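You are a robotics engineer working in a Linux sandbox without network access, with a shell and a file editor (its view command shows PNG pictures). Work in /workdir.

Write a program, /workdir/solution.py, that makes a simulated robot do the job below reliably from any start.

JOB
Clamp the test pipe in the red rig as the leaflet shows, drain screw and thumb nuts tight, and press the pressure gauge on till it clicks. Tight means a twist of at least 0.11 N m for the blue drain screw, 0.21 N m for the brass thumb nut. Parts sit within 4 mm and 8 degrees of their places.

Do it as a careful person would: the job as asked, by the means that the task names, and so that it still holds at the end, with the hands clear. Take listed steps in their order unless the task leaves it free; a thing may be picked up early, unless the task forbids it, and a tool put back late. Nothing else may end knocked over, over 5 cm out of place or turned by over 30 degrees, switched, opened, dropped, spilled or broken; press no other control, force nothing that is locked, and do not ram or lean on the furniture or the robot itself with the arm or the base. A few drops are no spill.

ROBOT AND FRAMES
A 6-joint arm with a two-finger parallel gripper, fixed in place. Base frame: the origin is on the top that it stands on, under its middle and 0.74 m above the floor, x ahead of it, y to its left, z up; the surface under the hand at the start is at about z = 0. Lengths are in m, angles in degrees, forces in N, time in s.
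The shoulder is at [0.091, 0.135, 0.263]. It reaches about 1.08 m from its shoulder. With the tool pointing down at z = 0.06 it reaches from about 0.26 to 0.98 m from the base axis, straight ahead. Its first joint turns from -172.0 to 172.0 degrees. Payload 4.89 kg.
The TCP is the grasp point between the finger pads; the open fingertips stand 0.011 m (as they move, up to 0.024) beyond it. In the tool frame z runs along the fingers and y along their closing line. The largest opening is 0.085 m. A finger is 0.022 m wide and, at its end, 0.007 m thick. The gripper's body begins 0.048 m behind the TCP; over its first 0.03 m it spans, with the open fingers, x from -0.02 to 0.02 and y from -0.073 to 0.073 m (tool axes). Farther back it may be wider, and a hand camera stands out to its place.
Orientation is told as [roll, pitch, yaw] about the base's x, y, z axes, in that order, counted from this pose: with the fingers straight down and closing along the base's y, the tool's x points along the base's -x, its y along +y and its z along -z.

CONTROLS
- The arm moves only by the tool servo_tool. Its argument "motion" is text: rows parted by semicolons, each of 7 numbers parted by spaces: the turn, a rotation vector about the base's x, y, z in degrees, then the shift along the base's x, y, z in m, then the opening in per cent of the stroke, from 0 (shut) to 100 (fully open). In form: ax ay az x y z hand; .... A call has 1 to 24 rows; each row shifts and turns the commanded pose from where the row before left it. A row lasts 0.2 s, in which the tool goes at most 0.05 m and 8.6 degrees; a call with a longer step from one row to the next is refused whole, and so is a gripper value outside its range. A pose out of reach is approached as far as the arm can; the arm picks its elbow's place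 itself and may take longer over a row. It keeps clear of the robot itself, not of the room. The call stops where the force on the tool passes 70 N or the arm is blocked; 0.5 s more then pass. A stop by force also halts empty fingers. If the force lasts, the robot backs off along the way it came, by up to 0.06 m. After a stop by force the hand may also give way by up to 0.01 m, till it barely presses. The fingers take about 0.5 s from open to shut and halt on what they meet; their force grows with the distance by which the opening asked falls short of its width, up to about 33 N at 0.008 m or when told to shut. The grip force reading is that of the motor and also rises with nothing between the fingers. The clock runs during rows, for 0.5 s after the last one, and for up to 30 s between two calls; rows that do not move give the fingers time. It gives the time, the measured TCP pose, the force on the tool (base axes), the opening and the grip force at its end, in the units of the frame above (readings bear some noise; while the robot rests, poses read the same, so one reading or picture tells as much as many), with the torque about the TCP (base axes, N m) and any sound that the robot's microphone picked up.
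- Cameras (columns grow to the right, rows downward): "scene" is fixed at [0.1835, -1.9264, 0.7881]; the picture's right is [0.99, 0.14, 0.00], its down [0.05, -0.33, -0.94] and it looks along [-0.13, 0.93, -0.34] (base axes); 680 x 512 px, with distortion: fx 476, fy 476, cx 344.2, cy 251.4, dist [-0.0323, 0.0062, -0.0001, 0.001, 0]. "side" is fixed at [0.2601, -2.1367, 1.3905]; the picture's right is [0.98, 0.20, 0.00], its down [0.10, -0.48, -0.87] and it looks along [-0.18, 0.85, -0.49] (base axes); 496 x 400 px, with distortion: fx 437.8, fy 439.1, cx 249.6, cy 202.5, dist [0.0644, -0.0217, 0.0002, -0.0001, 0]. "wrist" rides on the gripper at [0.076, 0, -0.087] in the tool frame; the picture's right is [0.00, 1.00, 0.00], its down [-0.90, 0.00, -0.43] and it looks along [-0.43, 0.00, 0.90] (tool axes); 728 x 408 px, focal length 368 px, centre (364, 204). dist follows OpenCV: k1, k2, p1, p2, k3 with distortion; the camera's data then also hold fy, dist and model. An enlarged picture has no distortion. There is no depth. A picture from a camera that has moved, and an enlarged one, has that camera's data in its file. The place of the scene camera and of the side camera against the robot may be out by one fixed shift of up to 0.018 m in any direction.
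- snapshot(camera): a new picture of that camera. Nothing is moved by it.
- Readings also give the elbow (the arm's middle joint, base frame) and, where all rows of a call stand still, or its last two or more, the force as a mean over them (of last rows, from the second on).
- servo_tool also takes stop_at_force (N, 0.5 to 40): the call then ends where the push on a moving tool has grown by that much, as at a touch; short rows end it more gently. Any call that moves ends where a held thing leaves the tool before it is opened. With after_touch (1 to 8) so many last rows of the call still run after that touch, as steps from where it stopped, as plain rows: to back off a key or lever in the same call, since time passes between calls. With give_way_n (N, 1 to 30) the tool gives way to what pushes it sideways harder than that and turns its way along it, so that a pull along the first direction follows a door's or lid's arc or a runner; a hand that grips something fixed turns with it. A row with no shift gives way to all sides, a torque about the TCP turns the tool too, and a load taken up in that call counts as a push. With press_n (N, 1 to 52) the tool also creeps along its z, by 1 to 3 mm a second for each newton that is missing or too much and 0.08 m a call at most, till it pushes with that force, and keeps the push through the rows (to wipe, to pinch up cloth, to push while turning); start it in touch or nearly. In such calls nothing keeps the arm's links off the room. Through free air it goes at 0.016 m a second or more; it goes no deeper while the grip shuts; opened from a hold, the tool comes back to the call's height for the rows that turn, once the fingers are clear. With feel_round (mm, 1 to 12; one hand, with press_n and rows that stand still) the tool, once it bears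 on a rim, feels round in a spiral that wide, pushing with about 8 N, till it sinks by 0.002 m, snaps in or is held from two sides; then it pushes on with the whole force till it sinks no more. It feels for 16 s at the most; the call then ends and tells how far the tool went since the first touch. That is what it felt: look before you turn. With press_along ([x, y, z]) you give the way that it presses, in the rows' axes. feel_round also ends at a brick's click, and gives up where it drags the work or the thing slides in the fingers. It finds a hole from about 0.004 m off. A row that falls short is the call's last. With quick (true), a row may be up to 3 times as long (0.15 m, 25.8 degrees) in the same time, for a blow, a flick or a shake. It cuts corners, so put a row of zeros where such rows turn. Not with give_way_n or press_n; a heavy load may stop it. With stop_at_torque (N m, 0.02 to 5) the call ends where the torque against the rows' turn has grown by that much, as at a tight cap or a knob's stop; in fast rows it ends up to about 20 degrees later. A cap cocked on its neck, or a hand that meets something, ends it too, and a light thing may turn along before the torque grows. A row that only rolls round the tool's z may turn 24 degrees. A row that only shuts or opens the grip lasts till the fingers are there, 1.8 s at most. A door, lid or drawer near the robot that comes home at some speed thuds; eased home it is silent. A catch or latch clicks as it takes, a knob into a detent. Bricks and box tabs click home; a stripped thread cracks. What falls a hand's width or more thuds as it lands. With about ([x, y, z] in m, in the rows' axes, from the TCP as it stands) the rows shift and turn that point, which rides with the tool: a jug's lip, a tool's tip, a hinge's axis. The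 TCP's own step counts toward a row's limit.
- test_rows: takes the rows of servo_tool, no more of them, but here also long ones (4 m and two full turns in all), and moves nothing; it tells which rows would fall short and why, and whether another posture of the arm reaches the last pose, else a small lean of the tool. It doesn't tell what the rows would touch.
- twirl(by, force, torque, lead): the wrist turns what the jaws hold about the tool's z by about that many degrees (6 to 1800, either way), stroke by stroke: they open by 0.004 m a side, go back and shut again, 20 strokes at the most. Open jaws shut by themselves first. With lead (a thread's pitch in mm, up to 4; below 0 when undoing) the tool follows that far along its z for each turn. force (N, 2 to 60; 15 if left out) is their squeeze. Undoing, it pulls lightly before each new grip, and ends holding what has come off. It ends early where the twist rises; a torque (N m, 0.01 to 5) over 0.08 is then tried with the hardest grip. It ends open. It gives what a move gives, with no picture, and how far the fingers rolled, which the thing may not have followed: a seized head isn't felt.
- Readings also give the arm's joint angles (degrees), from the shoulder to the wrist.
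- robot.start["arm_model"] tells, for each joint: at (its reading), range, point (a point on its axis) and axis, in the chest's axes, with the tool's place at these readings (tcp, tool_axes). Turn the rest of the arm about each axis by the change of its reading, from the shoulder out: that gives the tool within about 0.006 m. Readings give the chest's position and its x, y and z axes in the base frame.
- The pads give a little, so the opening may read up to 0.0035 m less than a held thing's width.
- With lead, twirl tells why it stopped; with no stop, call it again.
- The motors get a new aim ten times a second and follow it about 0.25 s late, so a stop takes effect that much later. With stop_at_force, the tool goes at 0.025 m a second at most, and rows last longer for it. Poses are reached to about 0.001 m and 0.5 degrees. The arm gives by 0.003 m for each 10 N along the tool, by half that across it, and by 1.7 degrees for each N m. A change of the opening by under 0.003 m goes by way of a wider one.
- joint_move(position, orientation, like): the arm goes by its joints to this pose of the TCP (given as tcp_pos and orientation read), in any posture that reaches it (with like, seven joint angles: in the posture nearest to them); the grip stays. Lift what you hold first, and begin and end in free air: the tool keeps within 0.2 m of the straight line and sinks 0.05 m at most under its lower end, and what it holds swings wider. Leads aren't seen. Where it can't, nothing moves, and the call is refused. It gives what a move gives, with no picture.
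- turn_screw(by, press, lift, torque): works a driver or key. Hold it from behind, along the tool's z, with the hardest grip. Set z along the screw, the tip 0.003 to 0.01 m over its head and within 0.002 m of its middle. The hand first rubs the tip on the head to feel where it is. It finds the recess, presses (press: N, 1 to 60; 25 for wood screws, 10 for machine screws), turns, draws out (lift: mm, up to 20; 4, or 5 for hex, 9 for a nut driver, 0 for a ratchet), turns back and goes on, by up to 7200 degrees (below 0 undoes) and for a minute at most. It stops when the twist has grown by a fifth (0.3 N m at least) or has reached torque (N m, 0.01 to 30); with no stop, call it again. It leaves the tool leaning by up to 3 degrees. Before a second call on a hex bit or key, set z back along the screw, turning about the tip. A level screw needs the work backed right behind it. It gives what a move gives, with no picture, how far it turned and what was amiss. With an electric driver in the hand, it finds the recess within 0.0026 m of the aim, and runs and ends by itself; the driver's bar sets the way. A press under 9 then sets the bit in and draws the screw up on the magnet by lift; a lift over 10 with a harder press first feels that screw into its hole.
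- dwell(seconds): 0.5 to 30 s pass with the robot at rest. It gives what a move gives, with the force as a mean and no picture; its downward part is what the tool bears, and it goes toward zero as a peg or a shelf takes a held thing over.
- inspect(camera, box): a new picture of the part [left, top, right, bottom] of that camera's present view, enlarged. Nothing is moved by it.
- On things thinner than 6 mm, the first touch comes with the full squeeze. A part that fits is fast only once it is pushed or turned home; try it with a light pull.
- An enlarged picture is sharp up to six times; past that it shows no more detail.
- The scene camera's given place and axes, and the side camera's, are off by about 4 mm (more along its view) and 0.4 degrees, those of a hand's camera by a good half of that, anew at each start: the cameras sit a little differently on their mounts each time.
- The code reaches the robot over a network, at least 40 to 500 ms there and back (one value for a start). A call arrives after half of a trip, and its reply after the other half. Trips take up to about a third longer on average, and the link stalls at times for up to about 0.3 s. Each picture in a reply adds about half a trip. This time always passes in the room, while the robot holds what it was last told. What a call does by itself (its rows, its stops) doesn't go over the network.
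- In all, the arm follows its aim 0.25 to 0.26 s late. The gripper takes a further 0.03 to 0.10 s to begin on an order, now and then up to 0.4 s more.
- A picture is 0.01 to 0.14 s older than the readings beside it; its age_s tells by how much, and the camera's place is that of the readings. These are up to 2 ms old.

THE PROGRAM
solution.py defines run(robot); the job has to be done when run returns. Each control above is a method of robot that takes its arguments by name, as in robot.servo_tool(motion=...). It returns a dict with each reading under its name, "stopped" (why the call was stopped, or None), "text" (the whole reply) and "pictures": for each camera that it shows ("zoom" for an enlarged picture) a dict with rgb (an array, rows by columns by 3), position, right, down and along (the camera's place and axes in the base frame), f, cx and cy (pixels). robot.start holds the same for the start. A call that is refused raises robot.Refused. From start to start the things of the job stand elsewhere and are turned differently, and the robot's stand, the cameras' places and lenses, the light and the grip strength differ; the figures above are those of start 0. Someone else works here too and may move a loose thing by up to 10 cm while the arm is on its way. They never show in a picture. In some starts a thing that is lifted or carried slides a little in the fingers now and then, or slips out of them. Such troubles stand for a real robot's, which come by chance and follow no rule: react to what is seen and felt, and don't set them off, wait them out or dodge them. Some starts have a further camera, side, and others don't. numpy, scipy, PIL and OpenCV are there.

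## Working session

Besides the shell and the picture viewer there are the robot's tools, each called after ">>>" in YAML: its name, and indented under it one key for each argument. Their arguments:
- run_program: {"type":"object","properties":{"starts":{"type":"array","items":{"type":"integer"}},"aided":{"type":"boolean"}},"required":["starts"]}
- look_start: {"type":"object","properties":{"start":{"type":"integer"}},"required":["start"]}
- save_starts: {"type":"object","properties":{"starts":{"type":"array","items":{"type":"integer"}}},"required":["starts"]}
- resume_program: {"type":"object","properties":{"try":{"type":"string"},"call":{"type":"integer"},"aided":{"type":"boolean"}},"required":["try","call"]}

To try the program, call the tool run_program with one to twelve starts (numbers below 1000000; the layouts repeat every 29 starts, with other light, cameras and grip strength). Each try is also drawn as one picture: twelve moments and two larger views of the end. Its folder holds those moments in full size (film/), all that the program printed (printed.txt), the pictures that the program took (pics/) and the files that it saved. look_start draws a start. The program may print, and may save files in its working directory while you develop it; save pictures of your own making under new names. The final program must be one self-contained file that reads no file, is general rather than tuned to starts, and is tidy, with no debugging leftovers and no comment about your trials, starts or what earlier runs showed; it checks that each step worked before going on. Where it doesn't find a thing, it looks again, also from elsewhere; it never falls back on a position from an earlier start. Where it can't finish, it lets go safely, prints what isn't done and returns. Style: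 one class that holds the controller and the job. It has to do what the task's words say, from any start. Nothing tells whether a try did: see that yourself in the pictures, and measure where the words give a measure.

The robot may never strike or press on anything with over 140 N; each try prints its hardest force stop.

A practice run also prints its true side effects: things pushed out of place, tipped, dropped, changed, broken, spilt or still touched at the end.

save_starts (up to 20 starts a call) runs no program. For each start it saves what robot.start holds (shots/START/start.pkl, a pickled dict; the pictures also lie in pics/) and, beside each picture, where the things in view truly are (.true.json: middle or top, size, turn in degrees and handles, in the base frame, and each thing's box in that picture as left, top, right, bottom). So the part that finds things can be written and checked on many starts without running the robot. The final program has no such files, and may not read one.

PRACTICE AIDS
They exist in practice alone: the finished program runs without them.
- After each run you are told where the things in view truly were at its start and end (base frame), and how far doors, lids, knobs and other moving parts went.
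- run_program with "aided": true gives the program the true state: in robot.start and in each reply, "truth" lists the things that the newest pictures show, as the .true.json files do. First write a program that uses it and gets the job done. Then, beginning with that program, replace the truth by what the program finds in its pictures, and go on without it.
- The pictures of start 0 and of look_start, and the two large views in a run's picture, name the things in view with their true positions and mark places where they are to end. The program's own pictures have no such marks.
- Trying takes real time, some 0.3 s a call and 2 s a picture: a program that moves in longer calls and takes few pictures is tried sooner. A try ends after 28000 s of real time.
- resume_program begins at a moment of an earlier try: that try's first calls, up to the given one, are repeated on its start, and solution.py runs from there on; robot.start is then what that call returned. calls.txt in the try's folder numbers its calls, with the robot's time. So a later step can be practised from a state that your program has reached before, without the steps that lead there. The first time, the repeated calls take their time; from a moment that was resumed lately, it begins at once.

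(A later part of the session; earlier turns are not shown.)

View /workdir/view/a.png

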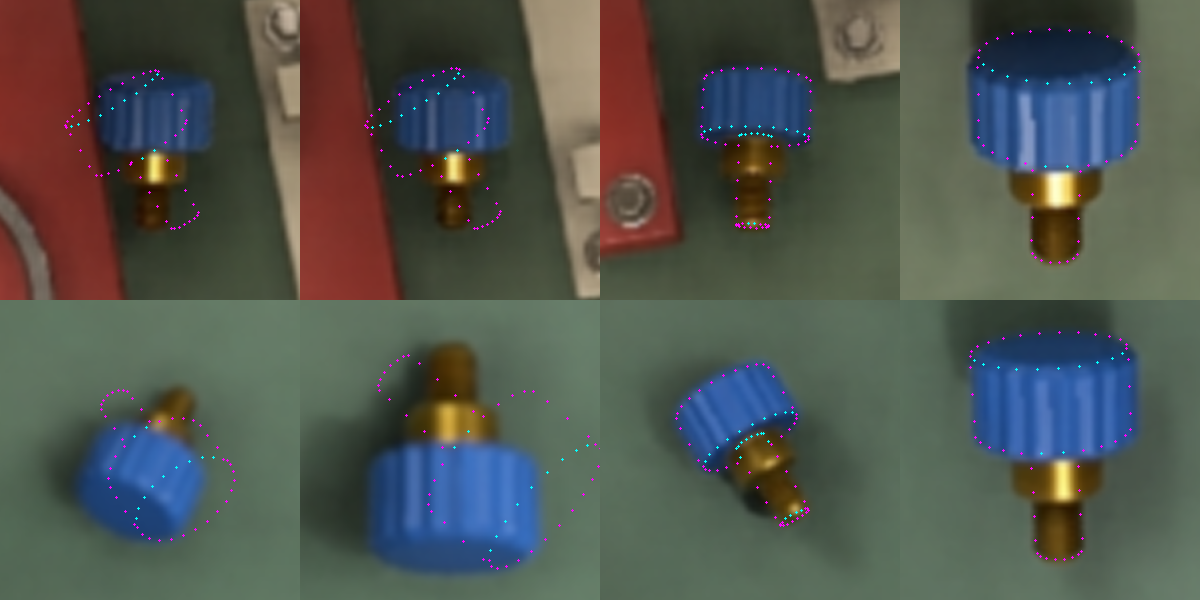

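```bash
cd /workdir && ls && wc -l src/*.py && cat dev/build.sh && cat /tmp/ed.py
```

```text
__pycache__
data
dev
pics
runs
shots
solution.py
src
src_020
start0
view
  144 src/a_geometry.py
   73 src/b_models.py
  182 src/c_robot.py
  202 src/d_vision.py
  190 src/e_search.py
  723 src/f_job.py
  101 src/z_dev.py
 1615 total
#!/bin/sh
cd /workdir
if [ "$1" = final ]; then cat src/[a-f]_*.py > solution.py; else cat src/[a-z]_*.py > solution.py; fi
python3 -m py_compile solution.py && wc -l solution.py
def sub(f,a,b):
    s=open(f).read(); assert s.count(a)==1,(f,a,s.count(a)); open(f,'w').write(s.replace(a,b))
def cut(f,a,b,new):
    s=open(f).read(); assert s.count(a)==1,(f,a,s.count(a)); i=s.index(a); j=s.index(b,i); open(f,'w').write(s[:i]+new+s[j:])
J='/workdir/src/f_job.py'
```

```bash
cd /workdir && cat src/a_geometry.py src/b_models.py
```

```text
"""Build the leak-test set-up of the leaflet on the red rig.

The hand camera finds the rig and the parts by fitting models of them to the edges in its
pictures. Each part is gripped where the hand has room, measured again between the fingers,
fed in by feel and checked in a last picture. Lengths are in m, angles in degrees.
"""
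import re
from functools import lru_cache
from itertools import groupby, product, takewhile
from types import SimpleNamespace

import cv2
import numpy as np
from scipy.spatial.transform import Rotation

X, Y, Z = np.eye(3)


# ---------------------------------------------------------------- poses and solids

def unit(v):
    return v / np.maximum(np.linalg.norm(v, axis=-1, keepdims=True), 1e-12)


def turn(axis, degrees):
    return Rotation.from_rotvec(np.multiply(axis, degrees), degrees=True).as_matrix()


def frame(place=(0, 0, 0), axes=np.eye(3)):
    pose = np.eye(4)
    pose[:3, :3], pose[:3, 3] = axes, place
    return pose


def carry(pose, points):
    return np.asarray(points) @ pose[:3, :3].T + pose[:3, 3]


def shifted(pose, by):
    return frame(pose[:3, 3] + by, pose[:3, :3])


def angle(a, b):
    return np.degrees(np.arccos(np.clip(unit(a) @ unit(b), -1, 1)))


def heading(pose):
    return np.degrees(np.arctan2(pose[1, 0], pose[0, 0]))


def upright(pose):
    return angle(pose[:3, 2], Z) < 35


def gap(a, b):
    """Level distance between two poses."""
    return np.linalg.norm(a[:2, 3] - b[:2, 3])


def circle(radius, z=0.0, x=0.0, y=0.0, count=12):
    a = np.arange(count) * 2 * np.pi / count
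    return np.column_stack([x + radius * np.cos(a), y + radius * np.sin(a), np.full(count, z)])


def prism(outline, low, high, rounded=False, pose=np.eye(4), step=0.004):
    """A convex block: a counter-clockwise outline drawn out along z.

    Each row of its edges holds a point, the edge's direction, the normals of the two faces that
    meet there, and 1 where the edge shows only as an outline (the side of a cylinder).
    """
    def along(a, b):
        count = max(1, round(np.linalg.norm(b - a) / step))
        return a + (b - a) * ((np.arange(count) + 0.5) / count)[:, None]

    foot = np.column_stack([np.asarray(outline)[:, :2], np.full(len(outline), low)])
    rise = Z * (high - low)
    ways = unit(np.roll(foot, -1, axis=0) - foot)
    sides = np.cross(ways, Z)
    edges = []
    for i, (a, b) in enumerate(zip(foot, np.roll(foot, -1, axis=0))):
        edges += [[*p, *ways[i], *sides[i], *-Z, 0] for p in along(a, b)]
        edges += [[*p, *ways[i], *sides[i], *Z, 0] for p in along(a + rise, b + rise)]
        edges += [[*p, *Z, *sides[i], *sides[i - 1], rounded] for p in along(a, a + rise)]
    edges = np.array(edges, float)
    edges[:, :12] = (edges[:, :12].reshape(-1, 3) @ pose[:3, :3].T).reshape(-1, 12)
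    edges[:, :3] += pose[:3, 3]
    normals = np.vstack([sides, -Z, Z]) @ pose[:3, :3].T
    corners = carry(pose, np.vstack([foot, foot + rise]))
    return SimpleNamespace(corners=corners, normals=normals, edges=edges,
                           limits=(corners @ normals.T).max(axis=0))


def box(xs, ys, zs, **more):
    return prism([(xs[0], ys[0]), (xs[1], ys[0]), (xs[1], ys[1]), (xs[0], ys[1])], *zs, **more)


def cylinder(radius, low, high, x=0.0, y=0.0, **more):
    count = int(np.clip(4 * round(radius / 0.002), 16, 48))
    return prism(circle(radius / np.cos(np.pi / count), 0, x, y, count), low, high, True, **more)


def bore(radius, z, x=0.0, y=0.0, facing=Z):
    """The edges of a hole's mouth."""
    points = circle(radius, z, x, y, int(np.clip(radius / 0.0005, 12, 48)))
    ways = unit(np.cross(Z, points - [x, y, z]))
    return np.array([[*p, *w, *facing, *facing, 0] for p, w in zip(points, ways)])


def through(radius, height, x=0.0):
    return np.vstack([bore(radius, height, x), bore(radius, 0.0, x, facing=-Z)])


def top_edges_only(block):
    """For a block whose sides mirror the table: only the edges of its top show."""
    block.edges = block.edges[(block.edges[:, 11] > 0.5)]
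    block.edges[:, 6:9] = Z
    return block


def solid(blocks, bores=(), **facts):
    return SimpleNamespace(blocks=blocks, corners=np.vstack([b.corners for b in blocks]),
                           edges=np.vstack([b.edges for b in blocks] + list(bores)), **facts)


def lowest(model, pose):
    return carry(pose, model.corners)[:, 2].min()


def resting(model, axes, level=0.0):
    """The pose in which the model, turned so, touches that level."""
    return frame(Z * (level - lowest(model, frame(axes=axes))), axes)


def pierced(model, eye, points, reach=1.0, inset=0.0003):
    """Which lines from the eye to the points (model's axes) run into the model."""
    hit = np.zeros(len(points), bool)
    for block in model.blocks:
        rate = (points - eye) @ block.normals.T
        at = (block.limits - inset - block.normals @ eye) / np.where(rate == 0, 1e-12, rate)
        enter = np.where(rate < 0, at, 0).max(axis=1)
        hit |= enter < np.minimum(np.where(rate >= 0, at, np.inf).min(axis=1), reach)
    return hit


# ---------------------------------------------------------------- the things of the job
# The rig's origin is on the table under its ring; x runs through the studs, -y is its front.

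PLATE, STUD, STUD_TOP, BOSS, BOSS_TOP, DIAL = 0.0157, 0.058, 0.1491, -0.070, 0.030, 0.0515
RIG = solid([box((-0.0895, 0.0895), (-0.0873, 0.0475), (0, PLATE)),
             cylinder(0.0337, PLATE, 0.021), cylinder(0.0096, PLATE, BOSS_TOP, y=BOSS),
             cylinder(0.004, PLATE, STUD_TOP, x=-STUD), cylinder(0.004, PLATE, STUD_TOP, x=STUD)],
            [bore(0.0297, 0.021), bore(0.0055, BOSS_TOP, y=BOSS)])
LEAFLET = solid([prism([(-0.0965, 0), (0.0965, 0), (0.06, 0.265)], -0.21, 0.21, step=0.015,
                       pose=frame(axes=np.column_stack([Y, Z, X])))])

# A part's origin is the middle of its underside. skin: points that show its colour.
PARTS = {
    "screw": solid([cylinder(0.0035, 0, 0.0195), cylinder(0.0117, 0.0195, 0.032)],
                   colour="blue", skin=circle(0.0095, 0.026)),
    "seal": solid([cylinder(0.0277, 0, 0.008), cylinder(0.0203, 0.008, 0.0192)],
                  colour="dark", skin=circle(0.012, 0.019)),
    "pipe": solid([cylinder(0.0239, 0, 0.08)], [through(0.021, 0.08)],
                  colour="black", skin=np.vstack([circle(0.014, 0.078), circle(0.014, 0.05)])),
    "plug": solid([cylinder(0.0205, 0, 0.012), cylinder(0.0277, 0.012, 0.02),
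                   cylinder(0.009, 0.02, 0.0365), cylinder(0.005, 0.0365, 0.051)],
                  colour="orange", skin=circle(0.021, 0.018)),
    "bar": solid([top_edges_only(box((-0.075, 0.075), (-0.02, 0.02), (0, 0.012)))],
                 [bore(0.01, 0.012), bore(0.005, 0.012, -STUD), bore(0.005, 0.012, STUD)],
                 colour="metal", skin=np.array([(x, y, 0.012) for y in (-0.013, 0.013)
                                                for x in np.linspace(-0.065, 0.065, 8)])),
    "washer": solid([cylinder(0.011, 0, 0.008)], [through(0.0054, 0.008)],
                    colour="grey", skin=circle(0.008, 0.007)),
    "nut": solid([cylinder(0.009, 0, 0.005), cylinder(0.0146, 0.005, 0.0158)],
                 [through(0.0045, 0.0158)], colour="brass", skin=circle(0.01, 0.0158)),
    "gauge": solid([cylinder(0.01, 0, 0.026),
                    cylinder(0.025, -0.0105, 0.0105, pose=frame((0, 0, DIAL), turn(X, 90)))],
                   colour="steel", skin=np.array([(x, y, 0.073) for y in (-0.006, 0.006)
                                                  for x in (-0.01, -0.003, 0.003, 0.01)])),
}
# The heights between which a part's axis is of brass: that shows which way it lies.
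BRASS_END = {"screw": (0.003, 0.014), "plug": (0.028, 0.046), "gauge": (0.003, 0.018)}

# The tilts at which a part may lie after a fall, and the tilt from which it still rights itself.
FALLEN = {"screw": (66, 90, 180), "seal": (180,), "pipe": (90,), "plug": (90, 126),
          "bar": (), "washer": (90,), "nut": (90, 180), "gauge": (90,)}
RIGHTS_ITSELF = {"seal": 70, "pipe": 20, "plug": 45, "washer": 60, "nut": 70}

# The pads' gap, the height of the grip's middle, how deep that lies in the pads, the height
# that the pads stay above, and the directions from which the part can be gripped so. A part is
# fitted in its first grip; one that has fallen over is taken by its last.
ALL_ROUND = range(0, 360, 10)
GRIPS = {"screw": [(0.0246, 0.0255, 0.007, 0.002, ALL_ROUND)],
         "seal": [(0.041, 0.015, 0.0055, 0.0095, ALL_ROUND), (0.056, 0.004, 0.007, 0.001, ALL_ROUND)],
         "pipe": [(0.0486, 0.060, 0.012, 0.002, ALL_ROUND)],
         "plug": [(0.0178, 0.030, 0.008, 0.022, ALL_ROUND), (0.056, 0.016, 0.009, 0.002, ALL_ROUND)],
         "bar": [(0.040, 0.007, 0.005, 0.002, (0, 180))],
         "washer": [(0.021, 0.0055, 0.004, 0.0015, ALL_ROUND)],
         "nut": [(0.030, 0.011, 0.007, 0.002, ALL_ROUND)],
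         "gauge": [(0.024, DIAL, 0.012, 0.002, (0, 180)), (0.050, DIAL, 0.010, 0.002, (90, 270))]}

# The leaflet's steps: the part, its place on the rig, the heights of its underside where it
# begins to enter and where it slides no farther, and the headings that it may have.
STEPS = [SimpleNamespace(kind=kind, place=np.array(place), entry=entry, stop=stop, yaws=yaws)
         for kind, place, entry, stop, yaws in [
             ("screw", (0, BOSS, 0.019), BOSS_TOP, 0.0265, ALL_ROUND),
             ("seal", (0, 0, 0.016), 0.021, 0.016, ALL_ROUND),
             ("pipe", (0, 0, 0.024), 0.036, 0.024, ALL_ROUND),
             ("plug", (0, 0, 0.092), 0.104, 0.092, ALL_ROUND),
             ("bar", (0, 0, 0.112), 0.150, 0.112, (0, 180)),
             ("washer", (-STUD, 0, 0.124), 0.150, 0.124, ALL_ROUND),
             ("washer", (STUD, 0, 0.124), 0.150, 0.124, ALL_ROUND),
             ("nut", (-STUD, 0, 0.132), 0.150, 0.139, ALL_ROUND),
             ("nut", (STUD, 0, 0.132), 0.150, 0.139, ALL_ROUND),
             ("gauge", (0, 0, 0.129), 0.144, 0.129, (0,))]]
PRESS_AT = {"bar": (-0.068, -0.035, 0.035, 0.068)}
RESTS_ON = {"pipe": "seal", "plug": "pipe", "gauge": "plug"}
TWISTS, PITCH, FREE_TURNS = {"screw": 0.16, "nut": 0.25}, 0.00125, 3.6
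```

```bash
cd /workdir && cat src/c_robot.py
```

```text
# ---------------------------------------------------------------- the robot's shape

STROKE, PAD = 0.085, 0.011
CAMERA, CAMERA_LEAN = np.array([0.076, 0.0, -0.087]), 25.6
DOWN = np.diag([-1.0, 1.0, -1.0])
HUB = np.array([0.06, 0.0, 0.263])
UPPER_ARM, FOREARM, SIDESTEP, WRIST, HAND = 0.425, 0.392, 0.134, 0.1, 0.242
REACH, SWING_RANGE, ROLL_RANGE = (0.162, 0.811), 102, 168
ROBOT_FOOT = solid([box((-0.3, 0.15), (-0.22, 0.12), (0, 0.095), step=1)])
BALL = unit(np.array([p for p in product((-1, 0, 1), repeat=3) if any(p)], float))


def fingertip(width):
    """How far the fingertips stand beyond the TCP."""
    return np.sqrt(0.05715 ** 2 - (width / 2 - 0.0052) ** 2) - 0.0326


def finger_boxes(width):
    """The x, y and z ranges that the fingers take up."""
    half, tip = width / 2, fingertip(width)
    boxes = [((-PAD, PAD), (half, half + 0.007), (tip - 0.04, tip)),
             ((-PAD, PAD), (half, half + 0.0135), (tip - 0.045, tip - 0.007)),
             ((-0.02, 0.02), (half, half + 0.024), (tip - 0.07, tip - 0.036)),
             ((-0.02, 0.02), (half, 0.073), (-0.09, tip - 0.056))]
    return boxes + [(xs, (-ys[1], -ys[0]), zs) for xs, ys, zs in boxes]


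def fingers(width):
    return solid([box(*ranges, step=1) for ranges in finger_boxes(width)])


def lattice(*ranges):
    """Points on the faces of a box."""
    ticks = [np.linspace(low, high, 2 + int((high - low) / 0.007)) for low, high in ranges]
    points = np.stack(np.meshgrid(*ticks), axis=-1).reshape(-1, 3)
    return points[((points == points.min(axis=0)) | (points == points.max(axis=0))).any(axis=1)]


@lru_cache
def hand_points(width):
    """Points on the fingers, the gripper's body, its plug and its camera."""
    boxes = finger_boxes(width) + [((-0.02, 0.02), (-0.04, 0.04), (-0.08, -0.048)),
                                   ((-0.054, -0.031), (-0.016, 0.016), (-0.12, -0.08)),
                                   ((0.038, 0.102), (-0.016, 0.016), (-0.12, -0.08))]
    rings = [circle(0.038, z, count=32) for z in np.arange(-0.078, -0.17, -0.008)]
    return np.vstack([lattice(*ranges) for ranges in boxes] + rings)


def wrist_axes(place, way):
    """The axis of the arm's hinges and that of its last joint but one."""
    x, y, _ = place - HAND * way - HUB
    swing = np.arctan2(y, x) - np.arcsin(min(1.0, SIDESTEP / np.hypot(x, y)))
    hinge = np.array([-np.sin(swing), np.cos(swing), 0])
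    return hinge, unit(np.cross(way, hinge))


def roll_of(tool):
    """The angle of the last joint."""
    link = wrist_axes(tool[:3, 3], tool[:3, 2])[1]
    return np.degrees(np.arctan2(-tool[:3, 0] @ np.cross(tool[:3, 2], link), -tool[:3, 0] @ link))


def tool_at(place, way, roll):
    ahead = turn(way, roll) @ -wrist_axes(place, way)[1]
    return frame(place, np.column_stack([ahead, np.cross(way, ahead), way]))


def camera_at(eye, way, yaw):
    """The tool's pose in which its camera looks that way from there."""
    up = turn(Z, yaw) @ X
    up = unit(up - way * (up @ way))
    axes = np.column_stack([up, np.cross(way, up), way]) @ turn(Y, CAMERA_LEAN)
    return frame(eye - axes @ CAMERA, axes)


def arm_points(tool):
    """Points on the arm's links with the tool in that pose; None where it is out of reach."""
    place, way = tool[:3, 3], tool[:3, 2]
    hinge, link = wrist_axes(place, way)
    shoulder, wrist = HUB + SIDESTEP * hinge, place - HAND * way
    bend = wrist - WRIST * link
    span = np.linalg.norm(bend - shoulder)
    if not REACH[0] < span < REACH[1] or angle(hinge, Y) > SWING_RANGE or abs(roll_of(tool)) > ROLL_RANGE:
        return None
    out, part = (bend - shoulder) / span, (UPPER_ARM ** 2 - FOREARM ** 2 + span ** 2) / (2 * span)
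    elbow = shoulder + part * out + np.sqrt(UPPER_ARM ** 2 - part ** 2) * np.cross(out, hinge)
    links = [(shoulder, elbow, 12, 0.06), (elbow - 0.127 * hinge, bend - 0.127 * hinge, 14, 0.045),
             (bend - 0.14 * hinge, bend, 6, 0.045), (bend - 0.02 * link, wrist + 0.02 * link, 6, 0.045),
             (wrist - 0.02 * way, wrist + 0.08 * way, 5, 0.045)]
    return np.vstack([(np.linspace(a, b, count)[:, None] + radius * BALL).reshape(-1, 3)
                      for a, b, count, radius in links])


def lifted(tool, height):
    """The pose raised to that height, and drawn in where the arm doesn't reach it up there."""
    tool = shifted(tool, Z * (height - tool[2, 3]))
    inward = unit((HUB - tool[:3, 3]) * (1, 1, 0))
    poses = (shifted(tool, inward * way) for by in np.arange(0, 0.15, 0.01) for way in (by, -by))
    return next((pose for pose in poses if arm_points(pose) is not None), tool)


def over(tool):
    """The pose above a grip from which the camera shows the part."""
    return shifted(tool, Z * max(0.125 - tool[2, 3], 0.07))


def row(start, goal):
    """The turn and the shift that lead from one pose to the next."""
    spin = Rotation.from_matrix(goal[:3, :3] @ start[:3, :3].T).as_rotvec(degrees=True)
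    return np.concatenate([spin, goal[:3, 3] - start[:3, 3]])


def between(start, goal, stride=0.04):
    """Poses a row apart that lead round the base, with the last joint inside its range."""
    def terms(tool):
        x, y, z = tool[:3, 3] - HUB
        return np.array([np.hypot(x, y), np.arctan2(y, x), z, roll_of(tool), *tool[:3, 2]])

    count = 1
    while True:
        poses = [tool_at(HUB + [far * np.cos(swing), far * np.sin(swing), z], unit(np.array(way)), roll)
                 for far, swing, z, roll, *way in np.linspace(terms(start), terms(goal), count + 1)]
        steps = np.array([row(a, b) for a, b in zip(poses, poses[1:])])
        excess = max(np.linalg.norm(steps[:, :3], axis=1).max() / 7,
                     np.linalg.norm(steps[:, 3:], axis=1).max() / stride)
        if excess <= 1:
            return poses[1:]
        count = int(np.ceil(count * excess))


def holds(kind, pose):
    """The ways to grip a part that lies so: the tool's pose in the part's axes, the pads' gap,
    and how far the tool leans from the part's axis and is off its middle."""
    offsets = np.arange(-5, 6) * 0.0125 if kind == "bar" else (0,)
    slants = (0, -10, 10, -20, 20, -30, 30, -38, 38, -45, 45, -52, 52, -60, 60)
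    grips = GRIPS[kind] if upright(pose) else GRIPS[kind][-1:]
    for (width, middle, depth, floor, yaws), slant, offset in product(grips, slants, offsets):
        room = middle - floor
        if not upright(pose):
            room = carry(pose, middle * Z)[2] - lowest(PARTS[kind], pose) - 0.002
        sine, cosine = abs(np.sin(np.radians(slant))), np.cos(np.radians(slant))
        from_side = min(PAD, room / (2 * sine + 1e-6))
        from_end = min(depth, (room - from_side * sine) / cosine)
        pinch = np.array([np.sign(-slant) * (PAD - from_side), 0, fingertip(width) - from_end])
        for yaw in yaws:
            up = pose[2, :3] @ turn(Z, yaw)
            if abs(up[1]) < (0.35 if upright(pose) else 0.1):
                lean = slant + (0 if upright(pose) else np.degrees(np.arctan2(up[0], up[2])))
                axes = turn(Z, yaw) @ turn(Y, lean) @ DOWN
                yield SimpleNamespace(pose=frame((offset, 0, middle) - axes @ pinch, axes), width=width,
                                      lean=angle(axes[:, 2], -Z), offset=abs(offset))


# ---------------------------------------------------------------- the map of heights

CELL, MAP_CORNER, CLUTTER, TALLEST_LOOSE = 0.002, np.array([-0.3, -1.15]), 0.024, 0.085
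MAP = np.dstack([*np.meshgrid(MAP_CORNER[0] + CELL * np.arange(780), MAP_CORNER[1] + CELL * np.arange(1150)),
                 np.zeros((1150, 780))]).astype(np.float32)


def cells(points):
    return (points[..., :2] - MAP_CORNER) / CELL


def disc(radius):
    return cv2.getStructuringElement(cv2.MORPH_ELLIPSE, (2 * round(radius / CELL) + 1,) * 2)


def heights_of(things):
    """The top of these things over each cell of the map."""
    heights = np.zeros(MAP.shape[:2], np.float32)
    for model, pose in things:
        for block in model.blocks:
            corners, normals = carry(pose, block.corners), block.normals @ pose[:3, :3].T
            hull = cv2.convexHull(np.rint(cells(corners)).astype(np.int32))
            under = cv2.fillConvexPoly(np.zeros(heights.shape, np.uint8), hull, 1).nonzero()
            normals = normals[normals[:, 2] > 0.1]
            tops = ((corners @ normals.T).max(axis=0) - MAP[under] @ normals.T) / normals[:, 2]
            heights[under] = np.maximum(heights[under], tops.min(axis=1))
    return heights
```

```bash
cd /workdir && cat src/d_vision.py src/e_search.py
```

```text
# ---------------------------------------------------------------- pictures

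TABLE_GREEN = np.array([95.5, 116.0, 98.0])


def make_view(picture, tool=None, width=None, mount=np.eye(4)):
    """A picture with its camera's pose; mount corrects a hand camera's seat on the tool."""
    axes = Rotation.from_matrix(np.array([picture[k] for k in ("right", "down", "along")]).T)
    told = frame(picture["position"], axes.as_matrix())
    view = SimpleNamespace(image=cv2.GaussianBlur(picture["rgb"].astype(np.float32), (0, 0), 0.7),
                           focal=picture["f"], centre=np.array([picture["cx"], picture["cy"]]) - 0.5,
                           told=told, pose=told, tool=tool, screens=[])
    if tool is not None:
        view.screens.append((fingers(width), tool))
        remount(view, mount)
    return view


def remount(view, mount):
    view.pose = view.tool @ mount @ np.linalg.inv(view.tool) @ view.told


def project(view, points):
    local = (points - view.pose[:3, 3]) @ view.pose[:3, :3]
    return view.centre + view.focal * local[..., :2] / np.maximum(local[..., 2:], 0.005)


def rays(view, pixels):
    flat = (np.asarray(pixels, float) - view.centre) / view.focal
    return np.column_stack([flat, np.ones(len(flat))]) @ view.pose[:3, :3].T


def on_level(view, pixels, z):
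    """Where the pixels' lines of sight meet a level plane."""
    ways, eye = rays(view, pixels), view.pose[:3, 3]
    return eye + ways * (z - eye[2]) / np.minimum(ways[:, 2:], -1e-3)


def in_picture(view, pixels, margin=2):
    size = np.array(view.image.shape[1::-1])
    return ((pixels >= margin) & (pixels < size - 1 - margin)).all(axis=-1)


def lookup(layer, pixels, *more):
    u, v = np.moveaxis(np.rint(pixels).astype(int), -1, 0)
    return layer[(v.clip(0, layer.shape[0] - 1), u.clip(0, layer.shape[1] - 1), *more)]


def silhouette(view, things, grow=0):
    mask = np.zeros(view.image.shape[:2], np.uint8)
    for model, pose in things:
        for block in model.blocks:
            pixels = project(view, carry(pose, block.corners)).clip(-2e4, 2e4)
            cv2.fillConvexPoly(mask, cv2.convexHull(np.rint(pixels).astype(np.int32)), 1)
    return cv2.dilate(mask, np.ones((2 * grow + 1,) * 2, np.uint8)) > 0


def redness(image):
    r, g, b = np.moveaxis(image, 2, 0)
    return (r > 1.55 * g) & (r > 1.55 * b) & (g - b < 0.13 * r) & (r > 40)


def colours(view):
    """Masks of the colours in a picture, with the table's green as the standard of the light."""
    if not hasattr(view, "masks"):
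        r, g, b = np.moveaxis(view.image, 2, 0)
        green = (g > 1.08 * r) & (g > 1.04 * b) & (g > 35)
        light = np.median(view.image[green], axis=0) if green.mean() > 0.02 else TABLE_GREEN
        r, g, b = np.moveaxis(view.image * (TABLE_GREEN / light).astype(np.float32) + 1, 2, 0)
        r, b = r / g, b / g
        table = (r < 0.91) & (b < 0.93) & (b > 0.65) & (r > 0.6) & (g > 24)
        plain = ~table & (np.abs(r - 1) < 0.14 + 4 / g) & (np.abs(b - 1) < 0.16 + 4 / g)
        view.masks = dict(
            table=table, blue=(b > 1.25) & (r < 0.9) & (g > 30), black=(g < 24) | ((g < 70) & (r > 0.97) & (b > 0.85)),
            orange=(r > 1.55) & (b < 0.76) & (g > 35), dark=plain & (g > 24) & (g < 90),
            brass=((r > 0.92) & (r < 1.55) & (b < 0.75) & (g > 40)) | ((g > 205) & (r < 1.3)),
            grey=plain & (g < 165), steel=plain & (g > 45), metal=plain & (g > 70) & (b > 0.925 * r))
    return view.masks


def screened(view, points, screens):
    """Which points lie behind the fingers or behind those other things."""
    behind = np.zeros(len(points), bool)
    for screen, where in [*view.screens, *screens]:
        back = np.linalg.inv(where)
        behind |= pierced(screen, carry(back, view.pose[:3, 3]), carry(back, points), inset=0.0)
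    return behind


def outlines(view, model, pose, screens=()):
    """The model's edges that the camera can see: points, their normals and which are its rim."""
    back = np.linalg.inv(pose)
    eye, edges = carry(back, view.pose[:3, 3]), model.edges
    one, other = (((eye - edges[:, :3]) * edges[:, k:k + 3]).sum(axis=1) > 0 for k in (6, 9))
    edges = edges[np.where(edges[:, 12] > 0, one ^ other, one | other)]
    edges = edges[~pierced(model, eye, edges[:, :3])]
    normals = unit(np.cross(edges[:, 3:6], edges[:, :3] - eye))
    normals *= np.where((normals * (edges[:, 6:9] + edges[:, 9:12])).sum(axis=1) < 0, -1, 1)[:, None]
    rim = ~pierced(model, eye, edges[:, :3] + 0.0005 * normals, reach=np.inf)
    mouth = (edges[:, 6:9] == edges[:, 9:12]).all(axis=1)
    points, normals = carry(pose, edges[:, :3]), normals @ pose[:3, :3].T
    seen = in_picture(view, project(view, points)) & ~screened(view, points, screens)
    share = seen[rim | mouth].mean() if (rim | mouth).any() else 0.0
    return SimpleNamespace(points=points[seen], normals=normals[seen], rim=rim[seen],
                           mouth=mouth[seen], share=share)


def edge_gaps(view, lines, reach):
    """How far, in m along the normals, the picture's edges lie from the model's; nan for none."""
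    sight = lines.points - view.pose[:3, 3]
    across = lines.normals @ view.pose[:3, :2]
    scale = view.focal / (sight @ view.pose[:3, 2] * np.linalg.norm(across, axis=1))
    across = unit(across)
    span = max(2.0, reach * np.median(scale))
    steps = np.arange(-np.ceil(span) - 2, np.ceil(span) + 2.1, 0.5)
    spots = project(view, lines.points)[:, None] + steps[:, None] * across[:, None]
    beside = 1.5 * across[:, None, ::-1] * (1, -1)
    left, middle, right = (cv2.remap(view.image, (spots + k * beside).astype(np.float32), None,
                                     cv2.INTER_CUBIC, borderMode=cv2.BORDER_REPLICATE)
                           for k in (-1, 0, 1))
    profile = (left + middle + right) / 3
    slope = np.linalg.norm(profile[:, 2:] - profile[:, :-2], axis=2)
    slant = np.linalg.norm(left - right, axis=2)[:, 2:-2] / 3
    before, here, after = slope[:, :-2], slope[:, 1:-1], slope[:, 2:]
    peak = (here >= before) & (here > after) & (here > 4) & (slant < 0.6 * here)
    best = (np.sqrt(here) * peak * np.exp(-(steps[2:-2] / span) ** 2)).argmax(axis=1)
    before, here, after, peak = (a[np.arange(len(best)), best] for a in (before, here, after, peak))
    found = steps[2:-2][best] + 0.25 * (before - after) / np.minimum(before - 2 * here + after, -1e-6)
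    return np.where(peak, found / scale, np.nan), scale


def fit(views, model, pose, slack, reaches, screens=(), mount=None):
    """Move a model until its edges lie on those of the pictures.

    slack tells how far it may shift (m) and turn (degrees) along and about the base's axes. With
    a mount, the camera's seat on the tool is fitted as well, in place.
    """
    slack = np.concatenate([slack[:3], np.radians(slack[3:]), [0.005] * 3 + [0.01] * 3])
    moved = np.zeros(12)
    for reach in reaches:
        rows, gaps, noise = [], [], []
        for view in views:
            lines = outlines(view, model, pose, screens)
            if not len(lines.points):
                continue
            off, scale = edge_gaps(view, lines, reach)
            at, n, axes = lines.points, lines.normals, view.tool[:3, :3]
            seat = np.hstack([n @ axes, np.cross(at - view.tool[:3, 3], n) @ axes])
            good = np.isfinite(off)
            rows.append(np.hstack([n, np.cross(at - pose[:3, 3], n), -seat * (mount is not None)])[good])
            gaps.append(off[good])
            noise.append(np.maximum(0.4 / scale, 0.0002)[good] * np.where(lines.rim | lines.mouth, 1, 2)[good])
        if sum(map(len, gaps)) < 8:
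            break
        rows, gaps, noise = np.vstack(rows), np.concatenate(gaps), np.concatenate(noise)
        step = np.zeros(12)
        for loose in (0.8, 0.5, 0.3, 0.2, 0.15):
            weight = 1 / (1 + ((gaps - rows @ step) / np.maximum(loose * reach, noise)) ** 2) ** 2
            weighted = rows.T * weight / (3 * noise) ** 2
            step = np.linalg.solve(weighted @ rows + np.diag(slack ** -2.0),
                                   weighted @ gaps - moved / slack ** 2)
        moved += step
        pose = frame(pose[:3, 3] + step[:3], Rotation.from_rotvec(step[3:6]).as_matrix() @ pose[:3, :3])
        if mount is not None:
            mount[:] = frame(step[6:9], Rotation.from_rotvec(step[9:]).as_matrix()) @ mount
            for view in views:
                remount(view, mount)
    return pose


def support(view, model, pose, screens=()):
    """The share of the model's rim and holes, as far as in sight, that has an edge on it."""
    lines = outlines(view, model, pose, screens)
    telling = lines.rim | lines.mouth
    if telling.sum() < 8:
        return 0.0
    off, scale = edge_gaps(view, lines, 0.001)
    return (np.abs(np.nan_to_num(off, nan=1)) < np.maximum(1 / scale, 0.0007))[telling].mean()


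def red_plates(view):
    """Rough poses of the red patches that have about the size of the rig's plate, best first."""
    red = cv2.morphologyEx(redness(view.image).astype(np.uint8), cv2.MORPH_CLOSE, np.ones((3, 3)))
    found = []
    for contour in cv2.findContours(red, cv2.RETR_EXTERNAL, cv2.CHAIN_APPROX_NONE)[0]:
        rim = on_level(view, cv2.convexHull(contour)[:, 0], PLATE)[:, :2].astype(np.float32)
        middle, sides, yaw = cv2.minAreaRect(rim)
        misfit = abs(cv2.contourArea(rim) / 0.0245 - 1)
        if misfit < 0.6 and 0.25 < np.hypot(*middle) < 1.05:
            found.append((misfit, frame((*middle, 0), turn(Z, yaw + 90 * (sides[0] < sides[1])))))
    return [pose for _, pose in sorted(found, key=lambda f: f[0])]


def find_rig(view):
    """The rig's pose in a picture from above, or None."""
    tries = [fit([view], RIG, plate @ frame(axes=turn(Z, yaw)) @ frame((0, 0.02, 0)),
                 (0.02, 0.02, 0.005, 0.3, 0.3, 10), (0.008, 0.005, 0.003, 0.002))
             for plate in red_plates(view) for yaw in (0, 180)]
    best = max(tries, key=lambda pose: support(view, RIG, pose), default=None)
    return best if best is not None and support(view, RIG, best) > 0.6 else None


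def shows_table(views, points):
    """Which points of the table some picture shows bare."""
    bare = np.zeros(points.shape[:-1], bool)
    for view in views:
        pixels = project(view, points)
        bare |= in_picture(view, pixels) & lookup(colours(view)["table"], pixels)
    return bare


def find_leaflet(views, rig):
    """The leaflet stands behind the rig, with bare table before its foot and beside its ends."""
    cell, corner = 0.004, np.array([-0.6, 0.0])
    xs, ys = np.meshgrid(corner[0] + cell * np.arange(300), corner[1] + cell * np.arange(150))
    bare = shows_table(views, carry(rig, np.dstack([xs, ys, 0 * xs])))
    marks = [(x, y, sign) for x in np.linspace(-0.2, 0.2, 11)
             for y, sign in ((-0.102, 1), (-0.091, -1), (-0.06, -1))]
    marks += [(side * x, y, sign) for side in (-1, 1) for y in (-0.09, -0.082, -0.074)
              for x, sign in ((0.219, 1), (0.204, -1))]
    marks = np.array(marks)
    places = np.mgrid[-0.24:0.24:0.005, 0.2:0.46:cell].reshape(2, -1).T
    best = (-np.inf, None)
    for yaw in range(-30, 31, 2):
        spots = places[:, None] + marks[:, :2] @ turn(Z, yaw)[:2, :2].T
        score = lookup(bare, (spots - corner) / cell) @ marks[:, 2]
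        if score.max() > best[0]:
            best = (score.max(), rig @ frame((*places[score.argmax()], 0), turn(Z, yaw)))
    return best[1]


def edge_field(view):
    """For each of eight directions, how clear an edge lies near each pixel."""
    if not hasattr(view, "field"):
        gx, gy = (cv2.Sobel(view.image, cv2.CV_32F, *d, scale=0.125) for d in ((1, 0), (0, 1)))
        xx, yy, xy = (gx * gx).sum(axis=2), (gy * gy).sum(axis=2), (gx * gy).sum(axis=2)
        way, size = 0.5 * np.arctan2(2 * xy, xx - yy), np.sqrt(xx + yy)
        clear = np.clip((size - 2) / (size + 4), 0, 1)
        spread = max(1, round(0.002 * view.focal / view.pose[2, 3]))
        near = cv2.getStructuringElement(cv2.MORPH_ELLIPSE, (2 * spread + 1,) * 2)
        view.field = np.dstack([cv2.dilate(clear * np.cos(way - np.float32(k * np.pi / 8)) ** 8, near)
                                .astype(np.float16) for k in range(8)])
    return view.field


def rest_poses(kind, tilt, level):
    """The poses of a part that lies at that tilt on that level, turned every way that matters."""
    yaws = dict(bar=range(0, 180, 5), gauge=range(0, 180, 12)).get(kind, [0])
    tipped = turn(X if kind == "gauge" else Y, tilt)
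    return [resting(PARTS[kind], turn(Z, yaw) @ tipped, level)
            for yaw in (range(0, 360, 12) if tilt % 180 else yaws)]


def tint(view, kind, pose, shifts):
    """For each shift of the pose, how well the picture shows the part's colours there."""
    def share(colour, points):
        return lookup(colours(view)[colour], project(view, carry(pose, points) + shifts[:, None])).mean(axis=1)

    shares = share(PARTS[kind].colour, PARTS[kind].skin)
    if kind in BRASS_END and not upright(pose):
        shares *= share("brass", np.outer(np.linspace(*BRASS_END[kind], 6), Z))
    return shares


def likeness(view, kind, pose):
    """From 0 to 1, how well the picture shows that part in that pose."""
    model, masks = PARTS[kind], colours(view)
    lines = outlines(view, model, pose)
    if lines.share < 0.5 or not lines.rim.any():
        return 0.0
    around = project(view, (lines.points + 0.003 * lines.normals)[lines.rim])
    apart = 1 - lookup(masks[model.colour], around).mean() / 2 - lookup(~masks["table"], around).mean() / 4
    return support(view, model, pose) * tint(view, kind, pose, np.zeros((1, 3)))[0] * apart * lines.share ** 0.5


def fit_lying(view, kind, pose):
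    """Fit a part that rests on something to one picture. The bar may have an end propped up."""
    if kind != "bar":
        return fit([view], PARTS[kind], pose, (0.01, 0.01, 0.0002, 0.1, 0.1, 10), (0.003, 0.002, 0.001))
    tries = []
    for tilt in (0, -7, 7, -14, 14):
        rest = resting(PARTS[kind], turn(Z, heading(pose)) @ turn(Y, tilt))
        top = carry(rest, 0.012 * Z)
        middle = on_level(view, project(view, carry(pose, [0.012 * Z])), top[2])[0]
        tries.append(fit([view], PARTS[kind], shifted(rest, middle - top), (0.01, 0.01, 0.006, 6, 6, 8),
                         (0.006, 0.004, 0.002, 0.001)))
    return max(tries, key=lambda p: support(view, PARTS[kind], p))


def sweep(view, kind, pixels, rest):
    """Slide a part, resting so, over these pixels: its best places with their scores."""
    model = PARTS[kind]
    skin = carry(rest, model.skin).mean(axis=0)
    shifts = on_level(view, pixels, skin[2]) - skin
    colour = tint(view, kind, rest, shifts)
    shifts, colour = shifts[colour > 0.6], colour[colour > 0.6]
    if not len(shifts):
        return []
    middle = shifts.mean(axis=0)
    lines = outlines(view, model, shifted(rest, middle))
    points, normals = (a[lines.rim | lines.mouth] for a in (lines.points, lines.normals))
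    if len(points) < 10:
        return []
    across = normals @ view.pose[:3, :2]
    way = np.rint(np.arctan2(across[:, 1], across[:, 0]) * 8 / np.pi).astype(int) % 8
    edges = lookup(edge_field(view), project(view, points - middle + shifts[:, None]), way)
    score, best = colour * edges.mean(axis=1), []
    while len(best) < 3 and score.max() > 0.22:
        i = score.argmax()
        best.append(SimpleNamespace(score=score[i], pose=shifted(rest, shifts[i])))
        score = score * (np.linalg.norm(shifts - shifts[i], axis=1) > 0.015)
    return best


def same_place(kind, a, b, apart=0.02):
    """Whether two poses put a part of that kind in about the same place."""
    middle = frame(PARTS[kind].corners.mean(axis=0))
    return gap(a @ middle, b @ middle) < apart


def strongest(kind, finds, apart, rivals=1):
    """The finds in the order of their scores, with so many at most in one place."""
    kept = []
    for find in sorted(finds, key=lambda f: -f.score):
        if sum(same_place(kind, k.pose, find.pose, apart) for k in kept) < rivals:
            kept.append(find)
    return kept


def find_in(view, kind, tilt, level, fixed):
    """Where one picture may show such a part, lying at that tilt on the table or on the rig."""
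    model, rests, masks = PARTS[kind], rest_poses(kind, tilt, level), colours(view)
    size = view.focal / view.pose[2, 3]
    top = np.zeros(view.image.shape[:2], np.uint8)
    green = cv2.morphologyEx(masks["table"].astype(np.uint8), cv2.MORPH_OPEN, np.ones((9, 9)))
    if green.any():
        cv2.fillConvexPoly(top, cv2.convexHull(cv2.findNonZero(green)), 1)
    mask = masks[model.colour] & (cv2.dilate(top, np.ones((9, 9))) > 0) & ~silhouette(view, view.screens, 1)
    if level:
        mask &= silhouette(view, fixed[:1], round(0.03 * size))
    pixels = np.argwhere(mask & silhouette(view, fixed))[:, ::-1]
    height = carry(rests[0], model.skin)[:, 2].max()
    mask[tuple(pixels[screened(view, on_level(view, pixels, height), fixed)].T[::-1])] = False
    patches = cv2.morphologyEx(mask.astype(np.uint8), cv2.MORPH_OPEN, np.ones((2, 2)))
    patches = cv2.morphologyEx(patches, cv2.MORPH_CLOSE, np.ones((round(0.02 * size) | 1,) * 2))
    count, labels = cv2.connectedComponents(patches)
    stride, finds = max(1, round(0.0025 * size)), []
    for label in range(1, count):
        pixels = np.argwhere(labels[::stride, ::stride] == label)[:, ::-1] * stride
        for rest in rests if len(pixels) > 8 else ():
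            finds += sweep(view, kind, pixels, rest)
    finds = strongest(kind, finds, 0.03 if kind == "bar" else 0.015, 2)[:4 if kind == "bar" else 14]
    for find in finds:
        find.pose = fit_lying(view, kind, find.pose)
        find.score = likeness(view, kind, find.pose)
    return strongest(kind, [find for find in finds if find.score > 0.25], 0.015)


def weigh(views, kind, pose, fixed):
    """Fit a part to all pictures that ought to show it, lying flat or propped up, and score it."""
    model, finds = PARTS[kind], []
    views = [view for view in views if outlines(view, model, pose, fixed).share > 0.8]
    for sink, tip, weight in ((0.0002, 0.1, 1.0), (0.005, 6, 1.0 if kind == "bar" else 0.85)):
        fitted = fit(views, model, pose, (0.01, 0.01, sink, tip, tip, 10), (0.005, 0.003, 0.002, 0.001), fixed)
        fitted = shifted(fitted, Z * max(0.0, -lowest(model, fitted)))
        score = weight * sum(likeness(view, kind, fitted) for view in views) / (len(views) + 0.6)
        finds.append(SimpleNamespace(kind=kind, pose=fitted, score=score, views=views))
    return max(finds, key=lambda find: find.score)


def parts_in(views, kind, fixed, fallen):
    """The loose parts of a kind, each with the poses that it may have, the likeliest first."""
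    finds = []
    for tilt, level in product((0, *FALLEN[kind]), (0, PLATE)) if fallen else [(0, 0)]:
        seen = [find for view in views for find in find_in(view, kind, tilt, level, fixed)]
        finds += strongest(kind, [weigh(views, kind, find.pose, fixed)
                                  for find in strongest(kind, seen, 0.015, 2)], 0.015)
    parts = [part for part in strongest(kind, finds, 0.02) if part.score > 0.25]
    for part in parts:
        rivals = [find for find in finds if same_place(kind, find.pose, part.pose) and find.score > part.score / 2]
        part.poses = [find.pose for find in strongest(kind, rivals, 1, 4)]
        part.searched, part.faced = fallen, False
    return parts


def dial_marks(view, pose, side):
    """How much dark print that flat face of the gauge bears: the dial has some, the back none."""
    u, v = np.mgrid[-0.018:0.018:49j, -0.018:0.018:49j]
    pixels = project(view, carry(pose, np.dstack([u, 0 * u + 0.0115 * side, DIAL + v])))
    face = cv2.remap(view.image.mean(axis=2), pixels.astype(np.float32), None, cv2.INTER_LINEAR)
    marks = cv2.morphologyEx(face, cv2.MORPH_BLACKHAT, np.ones((7, 7)))
    return marks[np.hypot(u, v) < 0.018].mean() / np.median(face)
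```

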